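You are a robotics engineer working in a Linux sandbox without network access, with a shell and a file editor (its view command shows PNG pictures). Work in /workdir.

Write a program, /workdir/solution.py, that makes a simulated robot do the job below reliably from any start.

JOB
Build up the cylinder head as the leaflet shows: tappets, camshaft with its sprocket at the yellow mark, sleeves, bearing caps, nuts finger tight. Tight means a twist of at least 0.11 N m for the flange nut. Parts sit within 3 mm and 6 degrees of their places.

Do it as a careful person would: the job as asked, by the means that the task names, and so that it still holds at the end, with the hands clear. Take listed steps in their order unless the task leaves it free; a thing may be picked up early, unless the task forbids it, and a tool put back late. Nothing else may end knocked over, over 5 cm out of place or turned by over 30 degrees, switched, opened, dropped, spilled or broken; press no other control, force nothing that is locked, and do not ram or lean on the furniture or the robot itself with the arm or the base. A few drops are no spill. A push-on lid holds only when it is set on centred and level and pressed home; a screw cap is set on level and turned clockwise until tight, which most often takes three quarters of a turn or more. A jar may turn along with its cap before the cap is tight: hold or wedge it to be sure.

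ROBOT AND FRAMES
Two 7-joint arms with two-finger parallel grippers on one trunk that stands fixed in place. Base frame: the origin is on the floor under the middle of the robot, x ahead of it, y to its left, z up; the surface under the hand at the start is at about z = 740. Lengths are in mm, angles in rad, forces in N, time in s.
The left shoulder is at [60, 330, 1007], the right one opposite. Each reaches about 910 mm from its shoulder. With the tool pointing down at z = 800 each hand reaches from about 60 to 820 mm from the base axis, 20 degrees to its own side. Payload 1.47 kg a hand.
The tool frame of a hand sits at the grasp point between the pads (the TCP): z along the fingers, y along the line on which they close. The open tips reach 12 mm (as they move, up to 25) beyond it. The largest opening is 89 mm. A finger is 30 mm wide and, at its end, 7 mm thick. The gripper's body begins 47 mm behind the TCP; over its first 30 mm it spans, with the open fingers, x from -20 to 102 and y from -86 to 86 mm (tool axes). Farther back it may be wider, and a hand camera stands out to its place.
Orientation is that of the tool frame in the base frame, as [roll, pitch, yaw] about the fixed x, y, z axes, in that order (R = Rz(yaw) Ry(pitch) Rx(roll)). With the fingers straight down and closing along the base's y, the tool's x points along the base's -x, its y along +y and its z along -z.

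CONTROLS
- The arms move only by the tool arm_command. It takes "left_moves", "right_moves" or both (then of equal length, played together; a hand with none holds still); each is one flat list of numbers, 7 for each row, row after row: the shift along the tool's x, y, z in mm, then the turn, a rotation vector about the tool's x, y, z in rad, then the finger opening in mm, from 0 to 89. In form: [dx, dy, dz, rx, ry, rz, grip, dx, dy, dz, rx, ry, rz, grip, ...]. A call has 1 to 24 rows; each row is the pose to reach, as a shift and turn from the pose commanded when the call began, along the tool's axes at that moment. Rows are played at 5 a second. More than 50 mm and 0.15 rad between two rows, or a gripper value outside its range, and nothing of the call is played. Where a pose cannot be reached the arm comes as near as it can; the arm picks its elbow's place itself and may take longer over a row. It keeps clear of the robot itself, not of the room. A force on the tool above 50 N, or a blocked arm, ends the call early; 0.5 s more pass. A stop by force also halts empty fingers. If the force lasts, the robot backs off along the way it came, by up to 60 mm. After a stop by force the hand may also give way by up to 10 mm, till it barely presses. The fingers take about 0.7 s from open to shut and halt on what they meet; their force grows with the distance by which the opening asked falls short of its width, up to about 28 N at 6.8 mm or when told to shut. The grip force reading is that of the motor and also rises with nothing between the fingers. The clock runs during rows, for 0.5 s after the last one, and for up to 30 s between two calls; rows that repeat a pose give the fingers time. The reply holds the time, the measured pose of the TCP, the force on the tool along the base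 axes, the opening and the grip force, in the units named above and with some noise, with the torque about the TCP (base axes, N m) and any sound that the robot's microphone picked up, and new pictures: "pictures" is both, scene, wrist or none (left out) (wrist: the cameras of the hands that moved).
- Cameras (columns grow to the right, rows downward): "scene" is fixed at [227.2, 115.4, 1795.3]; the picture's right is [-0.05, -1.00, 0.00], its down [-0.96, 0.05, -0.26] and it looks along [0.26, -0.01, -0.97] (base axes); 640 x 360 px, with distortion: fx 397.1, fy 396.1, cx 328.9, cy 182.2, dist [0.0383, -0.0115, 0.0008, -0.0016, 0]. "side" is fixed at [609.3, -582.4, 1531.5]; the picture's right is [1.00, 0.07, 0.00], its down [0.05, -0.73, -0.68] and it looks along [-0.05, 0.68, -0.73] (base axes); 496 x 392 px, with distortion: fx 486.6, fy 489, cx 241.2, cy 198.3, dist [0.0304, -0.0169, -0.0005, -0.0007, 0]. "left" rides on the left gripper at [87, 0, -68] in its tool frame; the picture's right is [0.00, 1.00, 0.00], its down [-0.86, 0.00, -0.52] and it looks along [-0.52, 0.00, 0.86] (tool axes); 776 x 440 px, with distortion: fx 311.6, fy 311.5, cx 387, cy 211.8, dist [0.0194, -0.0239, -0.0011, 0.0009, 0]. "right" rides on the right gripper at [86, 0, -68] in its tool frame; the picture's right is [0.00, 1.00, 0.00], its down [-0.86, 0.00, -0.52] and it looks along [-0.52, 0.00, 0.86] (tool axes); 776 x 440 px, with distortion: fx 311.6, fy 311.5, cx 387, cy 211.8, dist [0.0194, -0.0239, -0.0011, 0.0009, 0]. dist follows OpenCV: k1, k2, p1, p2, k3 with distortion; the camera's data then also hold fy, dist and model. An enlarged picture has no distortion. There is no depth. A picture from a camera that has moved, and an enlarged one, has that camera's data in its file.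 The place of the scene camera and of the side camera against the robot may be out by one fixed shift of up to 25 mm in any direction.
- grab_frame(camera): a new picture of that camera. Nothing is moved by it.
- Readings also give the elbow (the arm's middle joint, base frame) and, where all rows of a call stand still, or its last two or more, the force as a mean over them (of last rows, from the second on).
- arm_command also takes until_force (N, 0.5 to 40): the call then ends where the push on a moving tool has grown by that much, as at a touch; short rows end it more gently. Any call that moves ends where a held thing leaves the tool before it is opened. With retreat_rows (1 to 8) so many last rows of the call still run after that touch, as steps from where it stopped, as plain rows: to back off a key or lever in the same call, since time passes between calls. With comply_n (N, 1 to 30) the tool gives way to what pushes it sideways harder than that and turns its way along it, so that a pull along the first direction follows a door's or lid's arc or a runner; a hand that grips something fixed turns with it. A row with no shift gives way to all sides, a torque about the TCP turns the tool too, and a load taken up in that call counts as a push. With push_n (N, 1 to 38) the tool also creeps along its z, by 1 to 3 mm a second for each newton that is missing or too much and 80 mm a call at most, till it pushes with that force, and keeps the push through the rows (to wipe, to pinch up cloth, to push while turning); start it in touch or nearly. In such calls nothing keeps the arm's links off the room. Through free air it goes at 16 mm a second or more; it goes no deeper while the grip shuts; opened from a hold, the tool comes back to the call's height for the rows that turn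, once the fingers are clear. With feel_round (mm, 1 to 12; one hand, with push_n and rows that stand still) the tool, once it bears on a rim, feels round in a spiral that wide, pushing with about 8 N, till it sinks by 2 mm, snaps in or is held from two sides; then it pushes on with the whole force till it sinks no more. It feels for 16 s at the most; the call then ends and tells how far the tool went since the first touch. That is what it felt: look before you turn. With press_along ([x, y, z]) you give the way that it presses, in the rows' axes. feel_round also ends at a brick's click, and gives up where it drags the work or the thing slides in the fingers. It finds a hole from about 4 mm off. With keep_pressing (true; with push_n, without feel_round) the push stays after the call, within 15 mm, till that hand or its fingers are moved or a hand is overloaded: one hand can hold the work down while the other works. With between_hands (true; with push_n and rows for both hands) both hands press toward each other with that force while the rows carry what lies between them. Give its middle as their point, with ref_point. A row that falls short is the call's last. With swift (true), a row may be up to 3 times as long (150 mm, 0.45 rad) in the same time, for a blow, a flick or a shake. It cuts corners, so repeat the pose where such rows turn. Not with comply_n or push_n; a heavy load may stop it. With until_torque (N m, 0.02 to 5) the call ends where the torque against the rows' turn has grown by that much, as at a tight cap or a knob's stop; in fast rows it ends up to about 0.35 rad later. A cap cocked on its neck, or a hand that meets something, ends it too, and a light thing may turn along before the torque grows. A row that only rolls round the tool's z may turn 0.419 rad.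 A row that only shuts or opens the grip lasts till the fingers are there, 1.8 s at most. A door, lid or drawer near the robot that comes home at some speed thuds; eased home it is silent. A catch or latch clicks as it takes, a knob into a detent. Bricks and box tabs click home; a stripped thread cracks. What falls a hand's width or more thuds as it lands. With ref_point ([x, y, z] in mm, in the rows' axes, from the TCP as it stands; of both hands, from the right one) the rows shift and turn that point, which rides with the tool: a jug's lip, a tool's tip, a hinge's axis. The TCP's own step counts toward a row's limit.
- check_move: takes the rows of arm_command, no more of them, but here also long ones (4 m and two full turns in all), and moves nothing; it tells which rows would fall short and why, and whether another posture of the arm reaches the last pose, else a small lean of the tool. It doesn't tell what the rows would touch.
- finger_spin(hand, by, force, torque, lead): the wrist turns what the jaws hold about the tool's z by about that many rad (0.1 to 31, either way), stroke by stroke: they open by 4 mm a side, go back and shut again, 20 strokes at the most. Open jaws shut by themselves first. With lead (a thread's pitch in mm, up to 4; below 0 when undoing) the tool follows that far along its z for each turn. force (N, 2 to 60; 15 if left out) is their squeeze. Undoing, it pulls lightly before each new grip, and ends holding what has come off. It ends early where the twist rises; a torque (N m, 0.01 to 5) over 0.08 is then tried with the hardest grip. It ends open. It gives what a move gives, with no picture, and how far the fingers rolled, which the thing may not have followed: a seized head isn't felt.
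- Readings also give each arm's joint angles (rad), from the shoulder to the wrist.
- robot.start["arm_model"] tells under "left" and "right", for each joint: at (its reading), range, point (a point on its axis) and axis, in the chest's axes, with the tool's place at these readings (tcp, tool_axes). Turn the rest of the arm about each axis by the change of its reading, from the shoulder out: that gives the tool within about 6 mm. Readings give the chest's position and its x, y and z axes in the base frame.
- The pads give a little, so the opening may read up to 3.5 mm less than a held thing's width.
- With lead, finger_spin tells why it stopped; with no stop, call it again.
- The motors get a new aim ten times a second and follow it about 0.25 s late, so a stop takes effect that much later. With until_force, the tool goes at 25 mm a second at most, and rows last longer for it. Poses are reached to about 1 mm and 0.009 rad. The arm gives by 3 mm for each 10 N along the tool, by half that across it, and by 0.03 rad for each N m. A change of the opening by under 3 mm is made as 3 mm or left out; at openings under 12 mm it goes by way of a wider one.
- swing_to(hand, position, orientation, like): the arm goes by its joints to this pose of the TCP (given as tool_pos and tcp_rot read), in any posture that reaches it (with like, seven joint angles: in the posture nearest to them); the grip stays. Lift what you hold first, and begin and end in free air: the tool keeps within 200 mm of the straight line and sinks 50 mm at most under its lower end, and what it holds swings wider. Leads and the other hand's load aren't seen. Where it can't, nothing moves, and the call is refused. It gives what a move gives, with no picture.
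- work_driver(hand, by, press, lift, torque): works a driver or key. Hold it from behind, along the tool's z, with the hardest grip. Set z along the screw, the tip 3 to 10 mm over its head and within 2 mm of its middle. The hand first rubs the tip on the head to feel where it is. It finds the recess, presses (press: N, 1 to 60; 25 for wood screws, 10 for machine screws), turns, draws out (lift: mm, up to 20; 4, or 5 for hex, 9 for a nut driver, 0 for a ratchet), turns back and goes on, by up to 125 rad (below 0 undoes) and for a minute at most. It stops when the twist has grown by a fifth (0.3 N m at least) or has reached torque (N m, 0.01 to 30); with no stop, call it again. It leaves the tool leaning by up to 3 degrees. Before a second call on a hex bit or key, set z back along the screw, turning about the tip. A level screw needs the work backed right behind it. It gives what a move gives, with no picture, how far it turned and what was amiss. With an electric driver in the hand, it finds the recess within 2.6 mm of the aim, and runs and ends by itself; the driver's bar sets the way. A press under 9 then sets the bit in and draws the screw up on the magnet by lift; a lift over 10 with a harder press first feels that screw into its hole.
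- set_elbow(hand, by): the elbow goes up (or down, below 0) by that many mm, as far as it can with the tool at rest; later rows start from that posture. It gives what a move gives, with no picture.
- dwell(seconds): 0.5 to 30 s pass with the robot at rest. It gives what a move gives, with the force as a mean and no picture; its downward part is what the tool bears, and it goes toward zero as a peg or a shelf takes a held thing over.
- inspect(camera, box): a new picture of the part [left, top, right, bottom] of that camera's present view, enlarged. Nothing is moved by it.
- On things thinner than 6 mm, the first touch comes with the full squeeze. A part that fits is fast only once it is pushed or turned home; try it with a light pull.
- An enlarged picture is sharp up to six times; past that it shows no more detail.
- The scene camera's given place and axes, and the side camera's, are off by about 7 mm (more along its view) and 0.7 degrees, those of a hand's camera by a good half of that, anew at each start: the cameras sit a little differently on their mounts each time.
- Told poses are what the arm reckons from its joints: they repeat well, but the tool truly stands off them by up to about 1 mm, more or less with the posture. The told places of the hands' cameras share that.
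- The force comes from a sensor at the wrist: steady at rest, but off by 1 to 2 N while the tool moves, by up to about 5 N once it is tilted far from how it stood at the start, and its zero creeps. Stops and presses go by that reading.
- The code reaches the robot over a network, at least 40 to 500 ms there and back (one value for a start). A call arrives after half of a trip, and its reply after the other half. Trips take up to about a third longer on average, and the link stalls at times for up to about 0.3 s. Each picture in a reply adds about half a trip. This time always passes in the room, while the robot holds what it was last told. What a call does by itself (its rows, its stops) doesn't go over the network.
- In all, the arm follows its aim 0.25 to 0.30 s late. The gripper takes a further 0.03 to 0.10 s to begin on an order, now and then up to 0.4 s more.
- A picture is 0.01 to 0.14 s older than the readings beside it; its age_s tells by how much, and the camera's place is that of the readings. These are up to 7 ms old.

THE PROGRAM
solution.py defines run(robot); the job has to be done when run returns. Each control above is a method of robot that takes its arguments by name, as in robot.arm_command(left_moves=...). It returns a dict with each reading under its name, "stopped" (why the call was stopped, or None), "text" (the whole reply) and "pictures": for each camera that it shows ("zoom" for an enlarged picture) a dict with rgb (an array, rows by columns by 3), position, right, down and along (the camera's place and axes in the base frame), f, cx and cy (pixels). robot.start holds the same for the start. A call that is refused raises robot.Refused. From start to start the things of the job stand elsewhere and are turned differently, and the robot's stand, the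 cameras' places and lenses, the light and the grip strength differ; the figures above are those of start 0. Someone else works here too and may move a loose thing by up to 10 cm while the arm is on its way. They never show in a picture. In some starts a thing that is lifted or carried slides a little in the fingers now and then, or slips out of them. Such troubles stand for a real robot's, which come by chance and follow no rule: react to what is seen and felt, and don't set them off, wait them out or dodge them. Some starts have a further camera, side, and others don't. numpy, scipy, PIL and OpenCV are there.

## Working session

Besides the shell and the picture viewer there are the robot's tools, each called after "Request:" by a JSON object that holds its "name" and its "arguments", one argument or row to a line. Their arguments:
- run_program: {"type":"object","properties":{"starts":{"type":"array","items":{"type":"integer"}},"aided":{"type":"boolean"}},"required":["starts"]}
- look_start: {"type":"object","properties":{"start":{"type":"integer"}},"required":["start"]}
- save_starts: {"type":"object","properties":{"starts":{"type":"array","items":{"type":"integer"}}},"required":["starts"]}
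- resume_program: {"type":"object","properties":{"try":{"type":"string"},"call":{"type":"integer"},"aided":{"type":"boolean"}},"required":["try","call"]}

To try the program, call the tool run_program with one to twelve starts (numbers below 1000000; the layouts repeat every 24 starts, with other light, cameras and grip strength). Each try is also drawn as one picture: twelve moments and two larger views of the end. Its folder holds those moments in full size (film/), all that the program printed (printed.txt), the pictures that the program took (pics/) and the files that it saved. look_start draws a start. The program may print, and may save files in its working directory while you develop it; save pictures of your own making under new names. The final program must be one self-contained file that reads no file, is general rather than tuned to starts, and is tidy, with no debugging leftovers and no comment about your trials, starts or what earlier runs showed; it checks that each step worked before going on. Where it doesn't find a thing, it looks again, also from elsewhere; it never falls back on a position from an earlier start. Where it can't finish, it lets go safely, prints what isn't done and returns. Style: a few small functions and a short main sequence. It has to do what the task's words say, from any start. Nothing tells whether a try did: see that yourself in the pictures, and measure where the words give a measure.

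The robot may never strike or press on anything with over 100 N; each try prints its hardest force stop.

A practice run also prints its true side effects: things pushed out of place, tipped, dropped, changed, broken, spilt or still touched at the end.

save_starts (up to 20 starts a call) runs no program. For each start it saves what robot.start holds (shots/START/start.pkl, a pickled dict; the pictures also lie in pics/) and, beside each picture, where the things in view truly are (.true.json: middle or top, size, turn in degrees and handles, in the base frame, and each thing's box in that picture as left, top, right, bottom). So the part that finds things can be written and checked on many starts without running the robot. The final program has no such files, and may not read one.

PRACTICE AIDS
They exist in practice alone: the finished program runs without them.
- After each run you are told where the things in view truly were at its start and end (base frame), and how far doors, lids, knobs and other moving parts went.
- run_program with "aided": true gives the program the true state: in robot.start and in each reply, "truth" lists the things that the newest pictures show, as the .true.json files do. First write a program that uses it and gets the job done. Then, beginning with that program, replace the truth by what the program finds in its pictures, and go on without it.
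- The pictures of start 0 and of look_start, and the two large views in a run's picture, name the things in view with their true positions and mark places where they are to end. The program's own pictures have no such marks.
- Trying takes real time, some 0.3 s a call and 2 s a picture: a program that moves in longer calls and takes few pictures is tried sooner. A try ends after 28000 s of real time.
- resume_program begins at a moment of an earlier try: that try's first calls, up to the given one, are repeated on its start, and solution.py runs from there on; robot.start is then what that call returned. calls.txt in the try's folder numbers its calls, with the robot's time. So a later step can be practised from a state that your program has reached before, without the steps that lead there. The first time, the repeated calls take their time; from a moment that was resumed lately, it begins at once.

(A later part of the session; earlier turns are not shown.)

```bash
cd /workdir && cat src/a_geometry.py src/b_vision.py
```

```text
"""Build up the cylinder head: tappets, camshaft, sleeves, bearing caps, nuts.

Poses are 4x4 matrices in the base frame, lengths mm, angles rad. The head's own
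frame has x towards the yellow mark, y towards the leaflet and z up from the bench.
"""
import itertools
from contextlib import suppress
from copy import copy
from dataclasses import dataclass, field, replace
from functools import lru_cache

import cv2
import numpy as np
from numpy.linalg import inv, norm
from scipy.ndimage import find_objects, label, map_coordinates, maximum_filter
from scipy.optimize import least_squares
from scipy.spatial.transform import Rotation

BENCH = 740.0
QUARTER = np.pi / 2
ALL_ROUND = np.radians(np.arange(0, 360, 10))


class Trouble(Exception):
    """A step did not work."""


# ---------------------------------------------------------------- geometry

def frame(x=0.0, y=0.0, z=0.0, yaw=0.0, pitch=0.0, roll=0.0):
    (sr, sp, sy), (cr, cp, cy) = np.sin([roll, pitch, yaw]), np.cos([roll, pitch, yaw])
    return np.array([[cy * cp, cy * sp * sr - sy * cr, cy * sp * cr + sy * sr, x],
                     [sy * cp, sy * sp * sr + cy * cr, sy * sp * cr - cy * sr, y],
                     [-sp, cp * sr, cp * cr, z], [0, 0, 0, 1]])


def from_twist(twist):
    """The pose for a shift and a rotation vector."""
    pose = frame(*twist[:3])
    pose[:3, :3] = Rotation.from_rotvec(twist[3:]).as_matrix()
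    return pose


def to_twist(pose):
    return np.r_[pose[:3, 3], Rotation.from_matrix(pose[:3, :3]).as_rotvec()]


def apply(pose, points):
    return np.asarray(points, float) @ pose[:3, :3].T + pose[:3, 3]


def raised(pose, by):
    return frame(z=by) @ pose


def spun(pose, turn, about=None):
    """The pose turned about the upright through a point, or through its own origin."""
    pivot = frame(*(pose[:3, 3] if about is None else about))
    return pivot @ frame(yaw=turn) @ inv(pivot) @ pose


def heading(pose):
    return np.arctan2(pose[1, 0], pose[0, 0])


def apart(a, b):
    return norm(a[:3, 3] - b[:3, 3])


def unit(vectors):
    return vectors / (norm(vectors, axis=-1, keepdims=True) + 1e-9)


def outline(corners, spacing):
    """Points along a closed polygon, each followed by the direction of its side."""
    rows = []
    for a, b in zip(corners, np.roll(corners, -1, axis=0)):
        count = int(np.ceil(norm(b - a) / spacing - 1e-6))
        rows += [np.r_[a + (b - a) * (k + 0.5) / count, unit(b - a)] for k in range(count)]
    return np.array(rows)


def ring(radius, z, x=0.0, y=0.0, sides=32, spacing=9.0):
    angles = np.arange(sides) * 2 * np.pi / sides
    return outline(np.c_[x + radius * np.cos(angles), y + radius * np.sin(angles), np.full(sides, z)], spacing)


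@dataclass
class Solid:
    """A box about the origin of `pose` whose four edges along z are rounded."""
    pose: np.ndarray
    half: tuple
    radius: float = 0.0

    def moved(self, pose):
        return Solid(pose @ self.pose, self.half, self.radius)

    def rim(self, z, spacing):
        corners = []
        for k, signs in enumerate([(1, 1), (-1, 1), (-1, -1), (1, -1)]):
            centre = (np.array(self.half[:2]) - self.radius) * signs
            for angle in np.linspace(k, k + 1, 9) * QUARTER:
                corners.append([*(centre + self.radius * np.array([np.cos(angle), np.sin(angle)])), z])
        rows = outline(np.array(corners), spacing)
        return np.c_[apply(self.pose, rows[:, :3]), rows[:, 3:] @ self.pose[:3, :3].T]

    def flanks(self, eye, spacing):
        """The two lines that bound a cylinder as seen from `eye`."""
        x, y, _ = apply(inv(self.pose), eye)
        spread = np.arccos(min(1.0, self.radius / (np.hypot(x, y) + 1e-9)))
        heights = np.arange(spacing / 2 - self.half[2], self.half[2], spacing)
        points = [[self.radius * np.cos(a), self.radius * np.sin(a), z]
                  for a in np.arctan2(y, x) + np.array([-spread, spread]) for z in heights]
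        return np.c_[apply(self.pose, points), np.tile(self.pose[:3, 2], (len(points), 1))]

    def skin(self, spacing):
        axes = [np.linspace(-h, h, 1 + int(np.ceil(2 * h / spacing))) for h in self.half]
        points = np.array(list(itertools.product(*axes)))
        return apply(self.pose, points[(np.abs(points) >= np.array(self.half) - 1e-6).any(1)])


def block(x0, x1, y0, y1, z0, z1, radius=0.0):
    half = abs(x1 - x0) / 2, abs(y1 - y0) / 2, abs(z1 - z0) / 2
    return Solid(frame((x0 + x1) / 2, (y0 + y1) / 2, (z0 + z1) / 2), half, radius)


def post(radius, z0, z1, x=0.0, y=0.0):
    return Solid(frame(x, y, (z0 + z1) / 2), (radius, radius, (z1 - z0) / 2), radius)


def rod(radius, x0, x1, y=0.0, z=0.0):
    return Solid(frame((x0 + x1) / 2, y, z, pitch=QUARTER), (radius, radius, (x1 - x0) / 2), radius)


def distance_to(solids):
    """A function that gives each point's distance from the nearest solid, negative inside."""
    poses = np.array([inv(s.pose) for s in solids])
    halves = np.array([s.half for s in solids])[:, :, None]
    radii = np.array([s.radius for s in solids])[:, None]

    def distance(points):
        x, y, z = (np.abs(poses[:, :3, :3] @ points.T + poses[:, :3, 3:]) - halves).transpose(1, 0, 2)
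        return corner(corner(x + radii, y + radii) - radii, z).min(0)

    def corner(a, b):
        return np.sqrt(np.maximum(a, 0) ** 2 + np.maximum(b, 0) ** 2) + np.minimum(np.maximum(a, b), 0)

    return distance


def within(reach, point, solids):
    """The solids that come this near to the point, and the bench."""
    return [solid for solid in solids if distance_to([solid])(point[None])[0] < reach] + [post(3000, 0, BENCH)]


@dataclass(eq=False)
class Shape:
    """What a part looks like: its body, its sharp edges, the height of its main face and the turns that change its look."""
    name: str
    solids: list
    edges: np.ndarray
    face: float
    cylinders: list = field(default_factory=list)
    turns: tuple = (0.0,)

    def middle(self, pose):
        return apply(pose, [0, 0, self.face / 2])

    def laid(self, pose, place):
        """The pose, shifted so that the part rests on the place."""
        return frame(*place - np.r_[self.middle(pose)[:2], apply(pose, self.edges[:, :3])[:, 2].min()]) @ pose

    def placed(self, pose):
        return [solid.moved(pose) for solid in self.solids]

    def visible(self, pose, eye, blockers=()):
        """The edge points that can be seen and told apart from `eye`, and the edges' directions there."""
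        local_eye = apply(inv(pose), eye)
        rows = np.vstack([self.edges] + [c.flanks(local_eye, 1.5) for c in self.cylinders])
        points, directions = apply(pose, rows[:, :3]), rows[:, 3:] @ pose[:3, :3].T
        distance = distance_to(self.placed(pose) + list(blockers))
        rays, length = unit(eye - points), norm(eye - points, axis=1) - 30
        travelled, clear = np.full(len(points), 1.0), np.ones(len(points), bool)
        for step in range(16):
            going = clear & (travelled < length)
            room = distance(points[going] + rays[going] * travelled[going, None])
            clear[going] = room > -0.25
            travelled[going] += np.maximum(room, 1.0 + step / 2)
        _, distinct = np.unique(np.round(rays[clear] * length.mean()), axis=0, return_index=True)
        return points[clear][distinct], directions[clear][distinct]


# ---------------------------------------------------------------- the parts

BORES = {-119: 14.0, -81: 16.5, -19: 16.5, 19: 14.0, 81: 14.0, 119: 16.5}   # x: tappet radius
TOWERS = (-50, 50)
STUD_Y = 26
BORE_RIM, TOWER_TOP, STUD_TOP = 76.0, 109.7, 139.0


def head_shape():
    solids = [block(-171, 171, -72, 72, 0, 6), block(-148, 148, -57.5, 57.5, 6, 58)]
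    edges = [block(-148, 148, -57.5, 57.5, 58, 66).rim(4, 3.0)]
    for side in (-1, 1):
        solids += [block(-148, 148, 51.5 * side, 57.5 * side, 50, 66), block(142 * side, 148 * side, -57.5, 57.5, 50, 66)]
    for x, radius in BORES.items():
        solids.append(post(radius + 3.5, 50, BORE_RIM, x))
        edges += [ring(radius + 3.5, BORE_RIM, x), ring(radius + 1.25, BORE_RIM, x)]
    for x in TOWERS:
        tower = block(x - 9.75, x + 9.75, -35.75, 35.75, 50, TOWER_TOP, 9.75)
        top = tower.rim(tower.half[2], 2.0)
        solids.append(tower)
        edges += [top[np.abs(top[:, 1]) > 14], ring(6.65, TOWER_TOP, x, -STUD_Y)]
        for y in (-STUD_Y, STUD_Y):
            solids += [post(4, TOWER_TOP, STUD_TOP - 2, x, y), post(3, STUD_TOP - 2, STUD_TOP, x, y)]
            edges.append(ring(3, STUD_TOP, x, y))
    return Shape("head", solids, np.vstack(edges), BORE_RIM)


def tappet_shape(name, radius):
    """Closed at the top and hollow from below."""
    body = post(radius, 0, 28)
    edges = [ring(radius - 0.2, 27.6, sides=64), ring(radius, 1), ring(radius - 0.9, 0), ring(radius - 2, 0, sides=64)]
    return Shape(name, [body], np.vstack(edges), 28, [body])


def sleeve_shape():
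    body = post(6, 0, 16)
    return Shape("sleeve", [body], np.vstack([ring(r, z) for r in (4.3, 6) for z in (0, 16)]), 16, [body])


def cap_shape():
    """The arrow and the wide hole are at -y, as on the head."""
    body = block(-9.85, 9.85, -35.85, 35.85, 0, 20, 9.85)
    arrow = outline(np.array([[0, -8.5, 20.3], [6, 3.5, 20.3], [-6, 3.5, 20.3]]), 1.5)
    foot = body.rim(-10, 4.0)
    edges = [body.rim(10, 2.0), foot[np.abs(foot[:, 1]) > 14], arrow]
    edges += [ring(radius, z, y=y) for radius, y in ((6.7, -STUD_Y), (4.75, STUD_Y)) for z in (0, 20)]
    notches = rod(12, -9.85, 9.85, z=-0.6)
    edges += [rim[rim[:, 2] > 0] for rim in (notches.rim(-9.85, 2.0), notches.rim(9.85, 2.0))]
    ends = [post(9.85, 0, 20, y=y) for y in (-STUD_Y, STUD_Y)]
    return Shape("bearing cap", [body], np.vstack(edges), 20, ends, np.radians(np.arange(0, 360, 6)))


def nut_shape():
    """Two flats face along y."""
    edges = [ring(7.5, 11.5, sides=6, spacing=0.8), ring(4.3, 11.5), ring(9, 2), ring(9, 0), ring(4.3, 0)]
    return Shape("nut", [post(9, 0, 2), post(6.9, 2, 11.5)], np.vstack(edges), 11.5, turns=np.radians([0, 15, 30, 45]))


def lobe_outline(x, angle):
    """A base circle and a smaller nose circle, `angle` from +y towards +z, joined by their tangents."""
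    normals = np.array([[0, np.cos(a), np.sin(a)] for a in np.arange(40) * np.pi / 20])
    nose = 12 * np.array([0, np.cos(angle), np.sin(angle)])
    return outline(np.where((normals @ nose + 7 > 13)[:, None], nose + 7 * normals, 13 * normals) + [x, 0, 0], 2.5)


def camshaft_shape():
    """The axis is x, with the origin midway between the journals and the sprocket at +x."""
    cylinders = [rod(10.3, -135, 155)] + [rod(12, x - 11, x + 11) for x in TOWERS]
    solids = cylinders + [rod(15.5, 36, 39), rod(15.5, 61, 64), rod(25, 155, 162)]
    edges = [s.rim(end * s.half[2], 9.0) for s in solids for end in (-1, 1)]
    for x, angle in zip(BORES, np.radians([266, 26, 146, 26, 146, 266])):
        solids = solids + [rod(13, x - 6, x + 6), rod(7, x - 6, x + 6, 12 * np.cos(angle), 12 * np.sin(angle))]
        edges += [lobe_outline(x - 6, angle), lobe_outline(x + 6, angle)]
    return Shape("camshaft", solids, np.vstack(edges), 0, cylinders, np.radians(np.arange(0, 360, 3)))


HEAD, CAMSHAFT, SLEEVE, CAP, NUT = head_shape(), camshaft_shape(), sleeve_shape(), cap_shape(), nut_shape()
SMALL_TAPPET, LARGE_TAPPET = tappet_shape("small tappet", 14.0), tappet_shape("large tappet", 16.5)


@dataclass(eq=False)
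class Part:
    shape: Shape
    pose: np.ndarray

    @property
    def solids(self):
        return self.shape.placed(self.pose)

    @property
    def middle(self):
        return self.shape.middle(self.pose)

    @property
    def upright(self):
        return self.pose[2, 2] > 0.9


SEATS = [   # in the head's frame and in the leaflet's order; of the tappets, the cramped ones come first
    *(Part(SMALL_TAPPET if BORES[x] < 15 else LARGE_TAPPET, frame(x, 0, 61)) for x in (19, -19, 81, -81, -119, 119)),
    Part(CAMSHAFT, frame(0, 0, 110)),
    *(Part(SLEEVE, frame(x, -STUD_Y, 105)) for x in TOWERS),
    *(Part(CAP, frame(x, 0, 111)) for x in TOWERS),
    *(Part(NUT, frame(x, y, 131)) for y in (STUD_Y, -STUD_Y) for x in TOWERS),
]


def tip_length(gap):
    """How far the finger tips stand out beyond the TCP; they swing on 55 mm links."""
    return np.sqrt(55 ** 2 - (gap / 2 - 9) ** 2) - 30


def finger_solids(gap):
    tip, solids = tip_length(gap), []
    for side in (-1, 1):
        for width, thickness, near, far in (15, 7, 0, 45), (8, 13, 11, 30), (14, 20, 27, 60), (8, 31, 38, 60):
            solids.append(block(-width, width, side * gap / 2, side * (gap / 2 + thickness), tip - far, tip - near))
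    return solids


def body_solids(gap):
    """The finger links, the gripper's housing with the box on its back, and the camera."""
    links = 52 + 0.45 * gap
    return [block(-8, 8, -links, links, -80, -32), block(-22, 28, -52, 52, -85, -47), block(-37, 38, -52, 52, -200, -85),
            block(-56, -28, -17, 17, -125, -86), block(70, 110, -25, 25, -110, -55)]

# ---------------------------------------------------------------- vision

class View:
    """One picture of a hand camera. `told` is the camera's pose as reported, `pose` as corrected."""

    def __init__(self, picture, correction):
        self.rgb = cv2.GaussianBlur(picture["rgb"].astype(np.float32), (0, 0), 0.8)
        self.told = frame(*picture["position"])
        self.told[:3, :3] = Rotation.from_matrix(np.c_[picture["right"], picture["down"], picture["along"]]).as_matrix()
        self.pose = self.told @ correction
        self.eye = self.pose[:3, 3]
        self.focal = np.array([picture["f"], picture.get("fy", picture["f"])])
        self.centre = np.array([picture["cx"], picture["cy"]])
        self.size = np.array(self.rgb.shape[1::-1])
        self.lens = np.zeros(5) if picture.get("dist") is None else picture["dist"]
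        self.fingers = []

    def project(self, points, pose=None):
        local = apply(inv(self.pose if pose is None else pose), points)
        x, y = np.clip(local[:, :2] / np.maximum(local[:, 2:], 1.0), -1.5, 1.5).T
        k1, k2, p1, p2, k3 = self.lens
        r2 = x * x + y * y
        bulge = 1 + r2 * (k1 + r2 * (k2 + r2 * k3))
        bent = np.c_[x * bulge + 2 * p1 * x * y + p2 * (r2 + 2 * x * x), y * bulge + 2 * p2 * x * y + p1 * (r2 + 2 * y * y)]
        return bent * self.focal + self.centre

    def inside(self, pixels, margin=4):
        return ((pixels > margin) & (pixels < self.size - 1 - margin)).all(-1)

    def pixel_size(self, point):
        return apply(inv(self.pose), point)[2] / self.focal[0]

    def colours(self, pixels):
        return np.stack([map_coordinates(self.rgb[..., c], [pixels[..., 1], pixels[..., 0]], order=1, mode="nearest")
                         for c in range(3)], -1)

    def from_above(self, centre, half, step):
        """The level square about `centre` as if seen from straight above (columns x, rows y)."""
        ticks = np.arange(-int(half / step), int(half / step) + 1) * step
        x, y = np.meshgrid(ticks, ticks)
        pixels = self.project(centre + np.c_[x.ravel(), y.ravel(), np.zeros(x.size)]).reshape(*x.shape, 2)
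        blur = step / self.pixel_size(centre) / 2
        rgb = cv2.GaussianBlur(self.rgb, (0, 0), blur) if blur > 0.7 else self.rgb
        return cv2.remap(rgb, pixels.astype(np.float32), None, cv2.INTER_LINEAR), self.inside(pixels), ticks


def edge_field(rgb):
    """Edge directions as doubled-angle vectors, of length near 1 at a clear edge in brightness and colour."""
    total = 0
    for layer, contrast in (rgb.mean(2), 6.0), (rgb[..., 0] - rgb[..., 2], 6.0):
        dx, dy = (cv2.Sobel(layer, cv2.CV_32F, *order) / 8 for order in ((1, 0), (0, 1)))
        total = total + np.array([dx * dx - dy * dy, 2 * dx * dy]) / (dx * dx + dy * dy + contrast ** 2) / 2
    return total


def search(view, shape, guess, half, turns=(0.0,), step=None, count=1, blockers=()):
    """Slide and turn the shape's edges over the picture, up to `half` from `guess`; the best poses."""
    centre = np.r_[shape.middle(guess)[:2], apply(guess, [[0, 0, 0], [0, 0, shape.face]])[:, 2].max()]
    radius = norm(shape.edges[:, :3] - [0, 0, shape.face], axis=1).max() * 1.2
    step = max(step or radius / 120, view.pixel_size(centre))
    rgb, valid, ticks = view.from_above(centre, half + radius, step)
    edges = edge_field(rgb) * cv2.erode(valid.astype(np.uint8), None)
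    reach = int(radius / step)
    best, best_turn = np.full(valid.shape, -1.0), np.zeros(valid.shape)
    for turn in turns:
        points, directions = shape.visible(spun(guess, turn, centre), view.eye, blockers)
        start, end = (view.eye + (p - view.eye) * (centre[2] - view.eye[2]) / (p[:, 2:] - view.eye[2])
                      for p in (points, points + directions / 10))
        angle = 2 * np.arctan2(*(end - start)[:, 1::-1].T)
        cells = np.clip(np.round((start - centre)[:, :2] / step).astype(int) + reach, 0, 2 * reach)
        score = np.zeros(valid.shape)
        for layer, weights in zip(edges, (-np.cos(angle), -np.sin(angle))):
            kernel = np.zeros((2 * reach + 1,) * 2, np.float32)
            np.add.at(kernel, (cells[:, 1], cells[:, 0]), weights / max(len(points), 1))
            score += cv2.filter2D(layer.astype(np.float32), -1, kernel, borderType=cv2.BORDER_CONSTANT)
        best_turn[score > best] = turn
        best = np.maximum(best, score)
    best[~valid | (np.maximum(*np.meshgrid(abs(ticks), abs(ticks))) > half)] = -1
    rows, columns = np.nonzero((best == maximum_filter(best, max(3, int(10 / step)))) & (best > 0.1))
    order = np.argsort(-best[rows, columns])[:count]
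    return [frame(ticks[c], ticks[r]) @ spun(guess, best_turn[r, c], centre) for r, c in zip(rows[order], columns[order])]


def edge_offsets(view, pixels, normals, span):
    """How far along its normal the clearest near edge lies from each pixel; nan where there is none."""
    steps = np.arange(-span - 1, span + 1.01, 0.5)
    line = pixels[:, None] + normals[:, None] * steps[:, None]
    along = normals[:, None, ::-1] * [1, -1]
    profile = np.mean([view.colours(line + k * along) for k in (-1.5, 0, 1.5)], 0)
    slope = norm(profile[:, 2:] - profile[:, :-2], axis=2)
    before, here, after = slope[:, :-2], slope[:, 1:-1], slope[:, 2:]
    peaks = (here >= before) & (here > after) & (here > np.minimum(4.0, 1.8 + 0.05 * profile[:, 2:-2].mean(2)))
    merit = peaks * here / (here + 12.0) * np.exp(-(steps[2:-2] / span) ** 2)
    pick = np.arange(len(pixels)), merit.argmax(1)
    exact = (before[pick] - after[pick]) / np.minimum(before[pick] - 2 * here[pick] + after[pick], -1e-6) / 4
    return np.where(peaks[pick], steps[2:-2][pick[1]] + exact, np.nan)


FREE = np.array([5, 5, 5, 0.1, 0.1, 0.1])   # how far a fit may shift (mm) and turn (rad) a shape


def refine(view, shape, guess, slack, span=1.5, blockers=(), axes=None):
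    """Fit the shape's edges to the picture, with `slack` along and about `axes` (its own if left out).

    Gives the pose and the share of the edges that were found."""
    axes = guess if axes is None else axes
    twist, pixel = np.zeros(6), view.pixel_size(guess[:3, 3])
    points, directions = shape.visible(guess, view.eye, view.fingers + list(blockers))
    shown = view.inside(view.project(points)) & (norm(np.cross(directions, unit(points - view.eye)), axis=1) > 0.3)
    points, directions = points[shown], directions[shown]
    if len(points) < 20:
        return guess, 0.0
    along = unit(view.project(points + directions / 10) - view.project(points))
    normals, local = along[:, ::-1] * [-1, 1], apply(inv(axes), points)

    def pixels_at(twist):
        return view.project(apply(axes @ from_twist(twist * slack), local))

    for width in np.geomspace(max(span / pixel, 2.5), 2.0, 5):
        pixels = pixels_at(twist)
        offsets = edge_offsets(view, pixels, normals, width)
        found = np.isfinite(offsets)
        jacobian = np.stack([((pixels_at(twist + d) - pixels) * normals).sum(1) / 0.01 for d in np.eye(6) * 0.01], 1)[found]
        change = np.zeros(6)
        for _ in range(5):
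            weights = 0.2 / (1 + ((offsets[found] - jacobian @ change) / (width / 3)) ** 2)
            change = np.linalg.solve(jacobian.T * weights @ jacobian + np.eye(6), jacobian.T * weights @ offsets[found] - twist)
        twist += change
    offsets = edge_offsets(view, pixels_at(twist), normals, 3.0 + 0.3 / pixel)
    return axes @ from_twist(twist * slack) @ inv(axes) @ guess, float(np.mean(np.abs(offsets) < 0.7 + 0.15 / pixel))
```

```bash
cd /workdir && cat src/c_hand.py src/d_parts.py
```

```text
# ---------------------------------------------------------------- the arms

CLEAR, CRUISE = 918.0, 955.0   # TCP heights at which the fingers, and all that they may hold, are above the studs


def attitude(yaw, lean=0.0, roll=0.0):
    """Fingers down with the camera towards `yaw`, tips swung that way by `lean` and sideways by `roll`."""
    return frame(yaw=yaw, pitch=-lean, roll=np.pi + roll)


def angles_of(pose):
    """A tool's roll, pitch and yaw, counted from fingers straight down."""
    return np.array([np.arctan2(-pose[2, 1], -pose[2, 2]), np.arcsin(-pose[2, 0]), heading(pose)])


def line(start, goal, step):
    """Poses at most `step` apart on the straight way to `goal`."""
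    turn = angles_of(goal) - angles_of(start)
    count = 1 + int(max(apart(start, goal) / step, norm(turn) / 0.13))
    return [frame(*start[:3, 3] + share * (goal - start)[:3, 3], *(angles_of(start) + share * turn)[::-1]) @ attitude(0)
            for share in np.arange(1, count + 1) / count]


class Hand:
    """One arm with its gripper and camera."""

    def __init__(self, robot, side):
        self.robot, self.side = robot, side
        self.note(robot.start)
        self.outward = 1 if side == "left" else -1
        self.shoulder = np.array(robot.start["chest position"]) + [60, 330 * self.outward, 0]
        self.grip = 89.0   # `aim` and `grip` are what the arm and the fingers were last told, `pose` and `gap` what they read
        self.correction = np.eye(4)
        self.lens = View(robot.start["pictures"][side], self.correction)
        self.mount = inv(self.pose) @ self.lens.told
        self.rest = frame(300, 400 * self.outward, 1120) @ attitude(0)
        self.head, self.shunned = None, []   # the head as this arm reckons it, and poses at which a step failed

    def reading(self, name):
        return np.array(self.reply[f"{self.side}_{name}"])

    def note(self, reply):
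        self.reply = reply
        self.aim = self.pose = frame(*self.reading("tool_pos"), *self.reading("tcp_rot")[::-1])
        self.gap = float(self.reading("finger_gap"))

    def order(self, control, **arguments):
        try:
            self.note(control(**arguments))
        except self.robot.Refused as refusal:
            raise Trouble(f"the {self.side} arm refused: {refusal}") from refusal

    def bearing(self, pose):
        return np.arctan2(*(pose[:3, 3] - self.shoulder)[1::-1])

    def comfort(self, pose):
        """Room left (as mm) before the arm is stretched, folded up, against the trunk, straight in the wrist or wound up."""
        axis = pose[:3, 2]
        flange = pose[:3, 3] - 247 * axis - self.shoulder
        outward = unit(flange - axis * (flange @ axis))
        wrist = flange - 76 * outward
        span, level = norm(wrist), norm(wrist[:2])
        slope = np.arctan2(wrist[2], level) - np.arccos(np.clip((span ** 2 + 34700) / (702.4 * span), -1, 1)) - 0.22
        forearm = np.r_[np.cos(slope) * wrist[:2] / level, np.sin(slope)]
        yaw = heading(pose)
        return min(644 - span, level - 200, flange[0] - 120, 150 * (forearm @ outward - 0.3), 500 * (-0.45 - axis[2]),
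                   100 * (2.5 - max(abs(yaw), abs(yaw - self.bearing(pose)))))

    def within_reach(self, pose):
        """The pose, moved towards or away from the shoulder as far as the arm needs."""
        way = np.r_[unit((pose[:3, 3] - self.shoulder)[:2]), 0]
        shifted = [frame(*way * by) @ pose for by in sorted(range(-300, 301, 5), key=abs)]
        return next((p for p in shifted if self.comfort(p) > 5), pose)

    def play(self, poses, grips=None, **options):
        """One row for each pose; tells whether the call was stopped."""
        back, grips = inv(self.aim), grips or [self.grip] * len(poses)
        rows = [float(v) for pose, grip in zip(poses, grips) for v in (*to_twist(back @ pose), grip)]
        self.order(self.robot.arm_command, **{f"{self.side}_moves": rows}, **options)
        stopped = self.reply["stopped"] is not None
        self.aim, self.grip = self.pose if stopped or "push_n" in options else poses[-1], grips[-1]
        return stopped

    def move(self, *goals, step=45.0):
        """Go straight from pose to pose through free air."""
        path = [pose for start, goal in zip((self.aim, *goals), goals) for pose in line(start, goal, step)]
        for first in range(0, len(path), 24):
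            if self.play(path[first:first + 24]):
                raise Trouble(f"the {self.side} arm was {self.reply['stopped']}")
        lag = to_twist(inv(self.aim) @ self.pose)
        self.aim = self.aim @ from_twist(lag if norm(lag[:3]) > 1.5 else 0.35 * lag)

    def feel(self, goal, force=6.0, step=2.5):
        """Go slowly to the pose; tells whether something was met on the way."""
        path = line(self.aim, goal, step)
        return any(self.play(path[first:first + 24], until_force=force) for first in range(0, len(path), 24))

    def feel_round(self):
        """Circle under a light push until what is held sinks into its seat."""
        self.play([self.aim] * 2, push_n=10.0, feel_round=3.0, press_along=(-self.aim[2, :3]).tolist())

    def bear_down(self, force, floor):
        """Push straight down in small steps, easing off any side load, but no lower than `floor`."""
        for _ in range(20):
            load = self.reading("wrist_force")
            step = frame(*0.25 * load[:2], -min(4.0, 0.6 * (force - load[2]) + 0.5))
            if load[2] > force - 1 or self.pose[2, 3] < floor or self.play([step @ self.aim] * 2):
                return

    def set_grip(self, gap):
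        self.play([self.aim], [np.clip(gap, 0.0, 89.0)])

    def settle(self, goal):
        """Go to the pose and take out what the arm falls short by."""
        for allowed in 2, 2, 3:
            self.move(goal, step=20.0)
            if apart(self.pose, goal) > 0.9:
                self.play([goal] * 2)
            if apart(self.pose, goal) < allowed:
                return
        raise Trouble(f"the {self.side} arm fell short")

    def way_up(self, pose):
        clear = raised(pose, max(0.0, CLEAR - pose[2, 3]))
        return [clear, self.within_reach(raised(clear, max(0.0, CRUISE - clear[2, 3])))]

    def travel(self, goal, step=45.0):
        """Go up, across and down to the pose."""
        self.move(*self.way_up(self.pose), *self.way_up(goal)[::-1], goal, step=step)

    def swing_to_rest(self):
        """Take a fresh posture, elbow up and wrist unwound; where there is no way to it, try from farther out."""
        swivel = -self.outward * float(self.bearing(self.rest))
        for _ in range(3):
            with suppress(Trouble):
                return self.order(self.robot.swing_to, hand=self.side, position=self.rest[:3, 3].tolist(),
                                  orientation=[np.pi, 0.0, 0.0], like=[swivel, -0.7, 0.0, 2.2, 0.0, 1.6, swivel])
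            with suppress(Trouble):
                self.move(frame(80) @ self.aim)
                self.order(self.robot.set_elbow, hand=self.side, by=150.0)

    def park(self):
        if apart(self.pose, self.rest) > 10:
            self.travel(self.rest)
            self.swing_to_rest()

    def look(self, at=None, width=None):
        """A picture, enlarged to about `width` mm around the point `at` if that is given."""
        if at is None:
            picture = self.robot.grab_frame(camera=self.side)["pictures"][self.side]
        else:
            self.lens.pose = self.pose @ self.mount @ self.correction
            size = self.lens.size
            half = size * np.clip(width / self.lens.pixel_size(at) / size[0], 1 / 6, 0.9) / 2
            centre = np.clip(self.lens.project([at])[0], half, size - half)
            box = [int(v) for v in (*(centre - half), *(centre + half))]
            picture = self.robot.inspect(camera=self.side, box=box)["pictures"]["zoom"]
        view = View(picture, self.correction)
        self.pose = view.told @ inv(self.mount)
        view.fingers = [solid.moved(self.pose) for solid in finger_solids(self.gap)]
        return view

    def camera_over(self, point, height, yaw=0.0, lean=0.54):
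        """The tool pose, within reach, that has the camera `height` above the point."""
        turned = attitude(yaw, lean)
        return self.within_reach(frame(*point + [0, 0, height] - (turned @ self.mount)[:3, 3]) @ turned)


# ---------------------------------------------------------------- finding the head

def fit_head(hand, guess, play):
    """The head's pose as one enlarged picture shows it; `play` is how far off the guess may be."""
    view = hand.look(apply(guess, [0, 0, 100]), 360)
    starts = [pose for by in (-8, 0, 8) for pose in search(view, HEAD, raised(guess, by), play, np.radians([-2, -1, 0, 1, 2]))]
    fits = [refine(view, HEAD, refine(view, HEAD, pose, FREE, 3.0)[0], FREE) for pose in starts]
    return view, *max(fits + [(guess, 0.0)], key=lambda fit: fit[1])


def find_head(hand):
    for x, y in (520, 40), (400, 40), (560, 200), (400, 200):
        hand.move(hand.camera_over(np.array([x, y * hand.outward, BENCH]), 470))
        view = hand.look()
        for pose in search(view, HEAD, frame(x + 60, 0, BENCH, -QUARTER), 330, np.radians(np.arange(-30, 31, 2)), count=3):
            pose = search(view, HEAD, pose, 30, np.radians([-2, -1, 0, 1, 2]))[0]
            _, pose, score = fit_head(hand, pose, 20)
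            if score > 0.5:
                return frame(*pose[:2, 3], BENCH, heading(pose))
    raise Trouble("the cylinder head was not found")


def calibrate(hand, guess):
    """See the head from several sides; find where it stands and how the camera really sits on the hand."""
    sightings = []
    for turn, lean, ahead in (0.0, 0.1, 60), (-1.1, 0.5, 0), (0.0, 0.7, -40), (1.1, 0.5, 0):
        yaw = hand.bearing(guess) * 0.7 + turn
        hand.move(hand.camera_over(apply(guess, [0, ahead, 0]), 370, yaw, lean))
        view, pose, score = fit_head(hand, guess, 20)
        if score > 0.5:
            points = HEAD.visible(pose, view.eye, view.fingers)[0][::5]
            points = points[view.inside(view.project(points))]
            sightings.append((view, apply(inv(pose), points), view.project(points), view.pixel_size(pose[:3, 3])))
    if len(sightings) < 3:
        raise Trouble(f"the {hand.side} camera did not see the head well")

    def misfit(values):
        head, correction = guess @ frame(*values[:4]), from_twist(values[4:])
        errors = [(view.project(apply(head, points), view.told @ correction) - pixels).ravel() * size / np.sqrt(len(points))
                  for view, points, pixels, size in sightings]
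        return np.concatenate(errors + [[(head[2, 3] - BENCH) * 0.3], values[4:7] * 0.03, values[7:] * 20])

    values = least_squares(misfit, np.zeros(10), x_scale=[1, 1, 1, 0.01, 1, 1, 1, 0.01, 0.01, 0.01]).x
    hand.head, hand.correction = guess @ frame(*values[:4]), from_twist(values[4:])


# ---------------------------------------------------------------- finding the loose parts

SMALL_PARTS = [SMALL_TAPPET, LARGE_TAPPET, SLEEVE, CAP, NUT]
TILTS = [frame(pitch=tilt) for tilt in np.radians(range(-150, 181, 30))] + [frame(roll=-1.83), frame(roll=1.83)]   # how a fallen part may lie
LOOKOUTS = [(-140, -230), (-240, 0), (0, -70), (140, -230), (240, 0)]   # in the head's frame
FARTHER_LOOKOUTS = [(300, -160), (100, 120), (0, -300), (-300, -160), (-100, 120)]
CAMSHAFT_REST = [block(-75, 75, -28, 28, -34, -26)] + [block(x - 8, x + 8, -28, 28, -34, 0) for x in TOWERS]
ENGINE = [block(371, 800, 6, 128, 0, 12), block(380, 800, 12, 115, 0, 112), post(24, 100, 135, 435, 38)]   # bolted on beside the head


class Cell:
    """The two hands and all that is known about the bench. Mounted parts are in the head's frame."""

    def __init__(self, robot):
        self.hands = [Hand(robot, side) for side in ("left", "right")]
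        self.at_work, self.head, self.loose, self.mounted, self.rest = None, None, [], [], []
        self.found, self.views = [], {}   # the parts as first seen on the bench, and a picture from each lookout

    def note(self, part):
        self.loose.append(part)
        self.found.append(part)

    def misses(self, shape):
        return sum(part.shape is shape for part in self.loose + self.mounted) < sum(seat.shape is shape for seat in SEATS)

    def built(self, head):
        return [solid for part in self.mounted for solid in part.shape.placed(head @ part.pose)]

    def solids(self):
        fixed = [solid.moved(self.head) for solid in HEAD.solids + ENGINE]
        return fixed + self.built(self.head) + self.rest + [solid for part in self.loose for solid in part.solids]

    def without(self, part):
        cell = copy(self)
        cell.loose = [other for other in self.loose if other is not part]
        return cell

    def clear_for(self, hand):
        for other in self.hands:
            if other is not hand:
                other.park()
        self.at_work = hand
        return hand


def unlike_wood(rgb, valid):
    """Which cells show bare wood, and which differ clearly from the wood around them."""
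    warmth = np.log((rgb[..., 0] + 5) / (rgb[..., 2] + 5))
    warm = valid & (warmth > 0.2)
    usual = np.median(warmth[warm])
    wood = (valid & (abs(warmth - usual) < 0.55 * usual) & (rgb[..., 0] > 0.5 * np.median(rgb[warm, 0]))).astype(np.float32)
    ground = cv2.GaussianBlur(rgb * wood[..., None], (0, 0), 10) / (cv2.GaussianBlur(wood, (0, 0), 10)[..., None] + 1e-6)
    ratio = np.log((rgb + 10) / (ground + 10))
    return wood > 0, valid & ((abs(ratio).max(2) > 0.5) | (abs(ratio[..., 0] - ratio[..., 2]) > 0.55 * usual))


def islands(odd, wood):
    """The boxes of the small odd patches that have mostly wood around them."""
    patches, _ = label(cv2.morphologyEx(odd.astype(np.uint8), cv2.MORPH_CLOSE, None))
    for number, box in enumerate(find_objects(patches), 1):
        patch = (patches == number).astype(np.uint8)
        if patch.sum() > 20 and all(0 < side.start and side.stop < min(len(odd), side.start + 80) for side in box):
            shore = cv2.dilate(patch, None, iterations=7) > cv2.dilate(patch, None, iterations=2)
            if wood[shore].mean() > 0.62:
                yield box


def is_brass(view, shape, pose):
    top = apply(pose, np.vstack([ring(5.2, shape.face - depth)[:, :3] for depth in (0, 5)]))
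    red, _, blue = view.colours(view.project(top)).T + 5
    return np.median(red / blue) > 1.7


def locate(view, shape, guess, play, turns=(0.0,), count=1, blockers=()):
    """Fits of a part that rests near `guess`, as (pose, score), the best first."""
    poses = search(view, shape, guess, play, turns, count=count, blockers=view.fingers) + [guess] * (count == 1)
    poses += [pose @ frame(yaw=np.pi) for pose in poses if shape is CAP]
    slack = np.array([5, 5, 0, 0, 0, 0 if len(shape.turns) == 1 and abs(guess[2, 2]) > 0.9 else 0.2])
    fits = [refine(view, shape, pose, slack, blockers=blockers, axes=frame(*shape.middle(pose))) for pose in poses]
    return sorted(fits, key=lambda fit: -fit[1])


def identify(hand, cell, point, size, likeness=0.5):
    """Enlarge a spot on the bench and note the parts that stand there."""
    view, fits = hand.look(point, 2 * size + 70), []
    for shape in (shape for shape in SMALL_PARTS if shape is not CAP or size > 50):
        for pose, score in locate(view, shape, frame(*point[:2], BENCH), size / 2 + 8, shape.turns, 2):
            if score > likeness and is_brass(view, shape, pose) == (shape is SLEEVE):
                fits.append((score ** 2 * len(shape.visible(pose, view.eye)[0]), Part(shape, pose)))
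    for _, part in sorted(fits, key=lambda fit: -fit[0]):
        if distance_to(cell.solids())(part.middle[None])[0] > 5:
            cell.note(part)


class Overhead:
    """A picture redrawn as a map of the bench around a point, with the cells that show wood and those that do not."""

    def __init__(self, view, around, half):
        self.view, self.half, self.centre = view, half, np.r_[around[:2], BENCH + 10]
        self.rgb, self.valid, self.ticks = view.from_above(self.centre, half, 1.5)
        self.valid &= ~self.covered(view.fingers, 4)
        self.wood, self.odd = unlike_wood(self.rgb, self.valid)

    def covered(self, solids, margin=0):
        """Which cells the solids hide."""
        eye, mask = self.view.eye, np.zeros(self.rgb.shape[:2], np.uint8)
        for solid in solids:
            rays = solid.skin(1000) - eye
            points = eye + rays * (self.centre[2] - eye[2]) / np.minimum(rays[:, 2:], -5)
            cells = np.round(((points - self.centre)[:, :2] - self.ticks[0]) / 1.5).astype(np.int32)
            cv2.fillConvexPoly(mask, cv2.convexHull(cells), 1)
        return cv2.dilate(mask, np.ones((1 + 2 * int(margin / 1.5),) * 2, np.uint8)) > 0

    def shows_gone(self, part):
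        place = self.covered(part.solids)
        return (place.sum() > 50 and norm(part.middle - self.centre) < self.half - 40
                and self.valid[place].mean() > 0.9 and self.odd[place].mean() < 0.1)

    def differs_from(self, earlier):
        """Which cells have another brightness or colour than in an earlier picture from the same place."""
        rgb, valid, _ = earlier.from_above(self.centre, self.half, 1.5)
        new, old = (np.log(image + 20) @ np.float32([[0.3, 1.5], [0.4, 0], [0.3, -1.5]]) for image in (self.rgb, rgb))
        old += np.median((new - old)[self.wood & valid], axis=0)
        return valid & (np.maximum(new - cv2.dilate(old, None), cv2.erode(old, None) - new).max(2) > 0.25)


def take_stock(hand, cell, overhead):
    """Forget the parts that have gone from this map, and add those that stand alone on the bare bench."""
    cell.loose = [part for part in cell.loose if not overhead.shows_gone(part)]
    known, ticks = overhead.covered(cell.solids(), 6), overhead.ticks
    for rows, columns in islands(overhead.odd & ~known, overhead.wood & ~known):
        size = max(np.ptp(ticks[rows]), np.ptp(ticks[columns]))
        identify(hand, cell, overhead.centre + [ticks[columns].mean(), ticks[rows].mean(), 0], size)


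def find_camshaft(hand, cell, view):
    guess = frame(*view.eye[:2], BENCH + 34, heading(cell.head))
    for pose in search(view, CAMSHAFT, guess, 220, CAMSHAFT.turns, 2.0, 2, view.fingers):
        near = hand.look(pose[:3, 3], 380)
        for pose, score in locate(near, CAMSHAFT, pose, 25, np.radians([-2, -1, 0, 1, 2])):
            if score > 0.4:
                cell.note(Part(CAMSHAFT, pose))
                cell.rest = [solid.moved(pose) for solid in CAMSHAFT_REST]
                return


def find_by_outline(hand, cell, view, shape):
    """Look closely where the part's outline best suits the picture and nothing is known to stand."""
    room = distance_to(cell.solids() + view.fingers)
    poses = search(view, shape, frame(*view.eye[:2], BENCH), 220, shape.turns, 1.0, 25, view.fingers)
    points = [point for point in map(shape.middle, poses) if room(np.linspace(point, view.eye, 40)[:-6]).min() > 3]
    for point in points[:2]:
        if cell.misses(shape):
            identify(hand, cell, point, 60 if shape is CAP else 30, 0.65)


def vantage(cell, eyes, best_lean):
    """The hand, made ready, and its poses that bring the camera nearest to these points, looking down."""
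    options = []
    for hand, yaw, lean in itertools.product(cell.hands, (0, -0.6, 0.6, -1.2, 1.2), (0.3, 0.54)):
        poses = [hand.camera_over(np.array(eye), 0, yaw, lean) for eye in eyes]
        off = norm([(pose @ hand.mount)[:3, 3] - eye for pose, eye in zip(poses, eyes)])
        options.append((off + 20 * abs(yaw) + 60 * abs(lean - best_lean) + 10 * abs(hand.bearing(poses[0])), hand, poses))
    _, hand, poses = min(options, key=lambda option: option[0])
    cell.clear_for(hand).grip = 15.0
    return hand, poses


def look_down(cell, lookout):
    hand, poses = vantage(cell, [apply(cell.head, [*lookout, 340])], 0.54)
    hand.travel(poses[0])
    view = hand.look()
    return hand, Overhead(view, view.eye, 300)


def comb(cell, shape):
    """Go from lookout to lookout for as long as such a part is missing."""
    for lookout in LOOKOUTS + FARTHER_LOOKOUTS:
        if cell.misses(shape):
            hand, overhead = look_down(cell, lookout)
            if shape is CAMSHAFT:
                find_camshaft(hand, cell, overhead.view)
            else:
                find_by_outline(hand, cell, overhead.view, shape)


def survey(cell):
    """Note the parts that stand on the bench, and keep the pictures to compare with."""
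    for lookout in LOOKOUTS:
        hand, overhead = look_down(cell, lookout)
        cell.views[lookout] = overhead.view
        if cell.misses(CAMSHAFT):
            find_camshaft(hand, cell, overhead.view)
        take_stock(hand, cell, overhead)
    for shape in [CAMSHAFT] + SMALL_PARTS:
        comb(cell, shape)


# ---------------------------------------------------------------- finding a part that has fallen or been moved

def new_spots(cell, overhead, earlier, shape):
    """The points where something of about this size has appeared, the clearest first."""
    changed = overhead.differs_from(earlier) | overhead.covered([part.solids[0] for part in cell.found if part.shape is shape])
    new = changed & overhead.odd & ~overhead.covered(cell.built(cell.head) + [s for part in cell.loose for s in part.solids], 2)
    share = cv2.GaussianBlur(new.astype(np.float32), (0, 0), shape.face / 4)
    rows, columns = np.nonzero((share == maximum_filter(share, 25)) & (share > 0.35))
    solid, eye = distance_to(cell.solids()), overhead.view.eye
    for k in np.argsort(-share[rows, columns])[:4]:
        ray = np.linspace(eye, overhead.centre + [overhead.ticks[columns[k]], overhead.ticks[rows[k]], 0], 120)
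        hits = np.flatnonzero(solid(ray) < 0)
        yield ray[hits[0] - 4 if len(hits) else -1]


def changes(cell, shape):
    """Such points as seen from one lookout after another."""
    for lookout in LOOKOUTS:
        _, overhead = look_down(cell, lookout)
        cell.loose = [part for part in cell.loose if not overhead.shows_gone(part)]
        yield from new_spots(cell, overhead, cell.views[lookout], shape)


def fit_in_both(views, shape, pose, around):
    """Move a pose from the first picture along its line of sight until it suits the second too and rests on something.

    Gives the pose and its score."""
    sight, room = unit(shape.middle(pose) - views[0].eye), distance_to(around)

    def fit(view, start, slack, span):
        axes = frame(*shape.middle(start), np.arctan2(sight[1], sight[0]), np.arccos(sight[2]))
        found, score = refine(view, shape, start, np.array(slack), span, around, axes)
        return found, score - 0.015 * max(0, abs(room(apply(found, shape.edges[:, :3])).min()) - 2)

    pose, _ = max((fit(views[1], frame(*sight * by) @ pose, [0.5, 0.5, 4, 0.1, 0.1, 0.03], 2.0) for by in range(-30, 31, 5)),
                  key=lambda result: result[1])
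    first = fit(views[0], pose, [2, 2, 0.1, 0.1, 0.1, 0.1], 1.5)
    second = fit(views[1], first[0], [0.5, 0.5, 3, 0.02, 0.02, 0.01], 1.0)
    sunk = BENCH - apply(second[0], shape.edges[:, :3])[:, 2].min()
    return frame(*sight / sight[2] * sunk * (abs(sunk) < 5)) @ second[0], (first[1] + second[1]) / 2


def examine(cell, shape, point):
    """See a spot from two sides; the best fit of the part there, however it may lie, as (pose, score)."""
    views, fits = [], []
    around = within(80, point, cell.solids())
    hand, poses = vantage(cell, [[*(point + side * cell.head[:3, 0])[:2], BENCH + 320] for side in (-55, 55)], 0.3)
    for pose in poses:
        hand.travel(pose)
        views.append(hand.look(point, 140))
    for tilt, pair in itertools.product(TILTS, (views, views[::-1])):
        turns = shape.turns if abs(tilt[2, 2]) > 0.9 else ALL_ROUND[:18]
        for pose, score in locate(pair[0], shape, frame(*point - shape.middle(tilt)) @ tilt, 22, turns, 2, around):
            pose, score = fit_in_both(pair, shape, pose, around) if score > 0.33 else (pose, score)
            DEBUG("    ident", shape.name, shape.middle(pose).round(), pose[:3, 2].round(1), "%.2f" % score) if score > 0.45 else 0
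            if score > 0.5 and distance_to(around)(shape.middle(pose)[None])[0] > 2:
                fits.append((pose, score))
    return max(fits, key=lambda fit: (fit[1] - 0.4) * sum(len(shape.visible(fit[0], view.eye, around)[0]) for view in views),
               default=(None, 0.0))


def search_for(cell, shape, hints=()):
    """If such a part is missing, look at the hinted points, then wherever something has changed, then all over the bench."""
    pose, score = None, 0.0
    for point in itertools.chain(hints, changes(cell, shape)) if cell.misses(shape) and shape in SMALL_PARTS else ():
        pose, score = max((pose, score), examine(cell, shape, point), key=lambda fit: fit[1])
        if score > 0.68:
            break
    else:
        comb(cell, shape)
    if score and cell.misses(shape):
        cell.loose.append(Part(shape, pose @ frame(z=shape.face, pitch=np.pi) if shape is SLEEVE and pose[2, 2] < 0 else pose))
```

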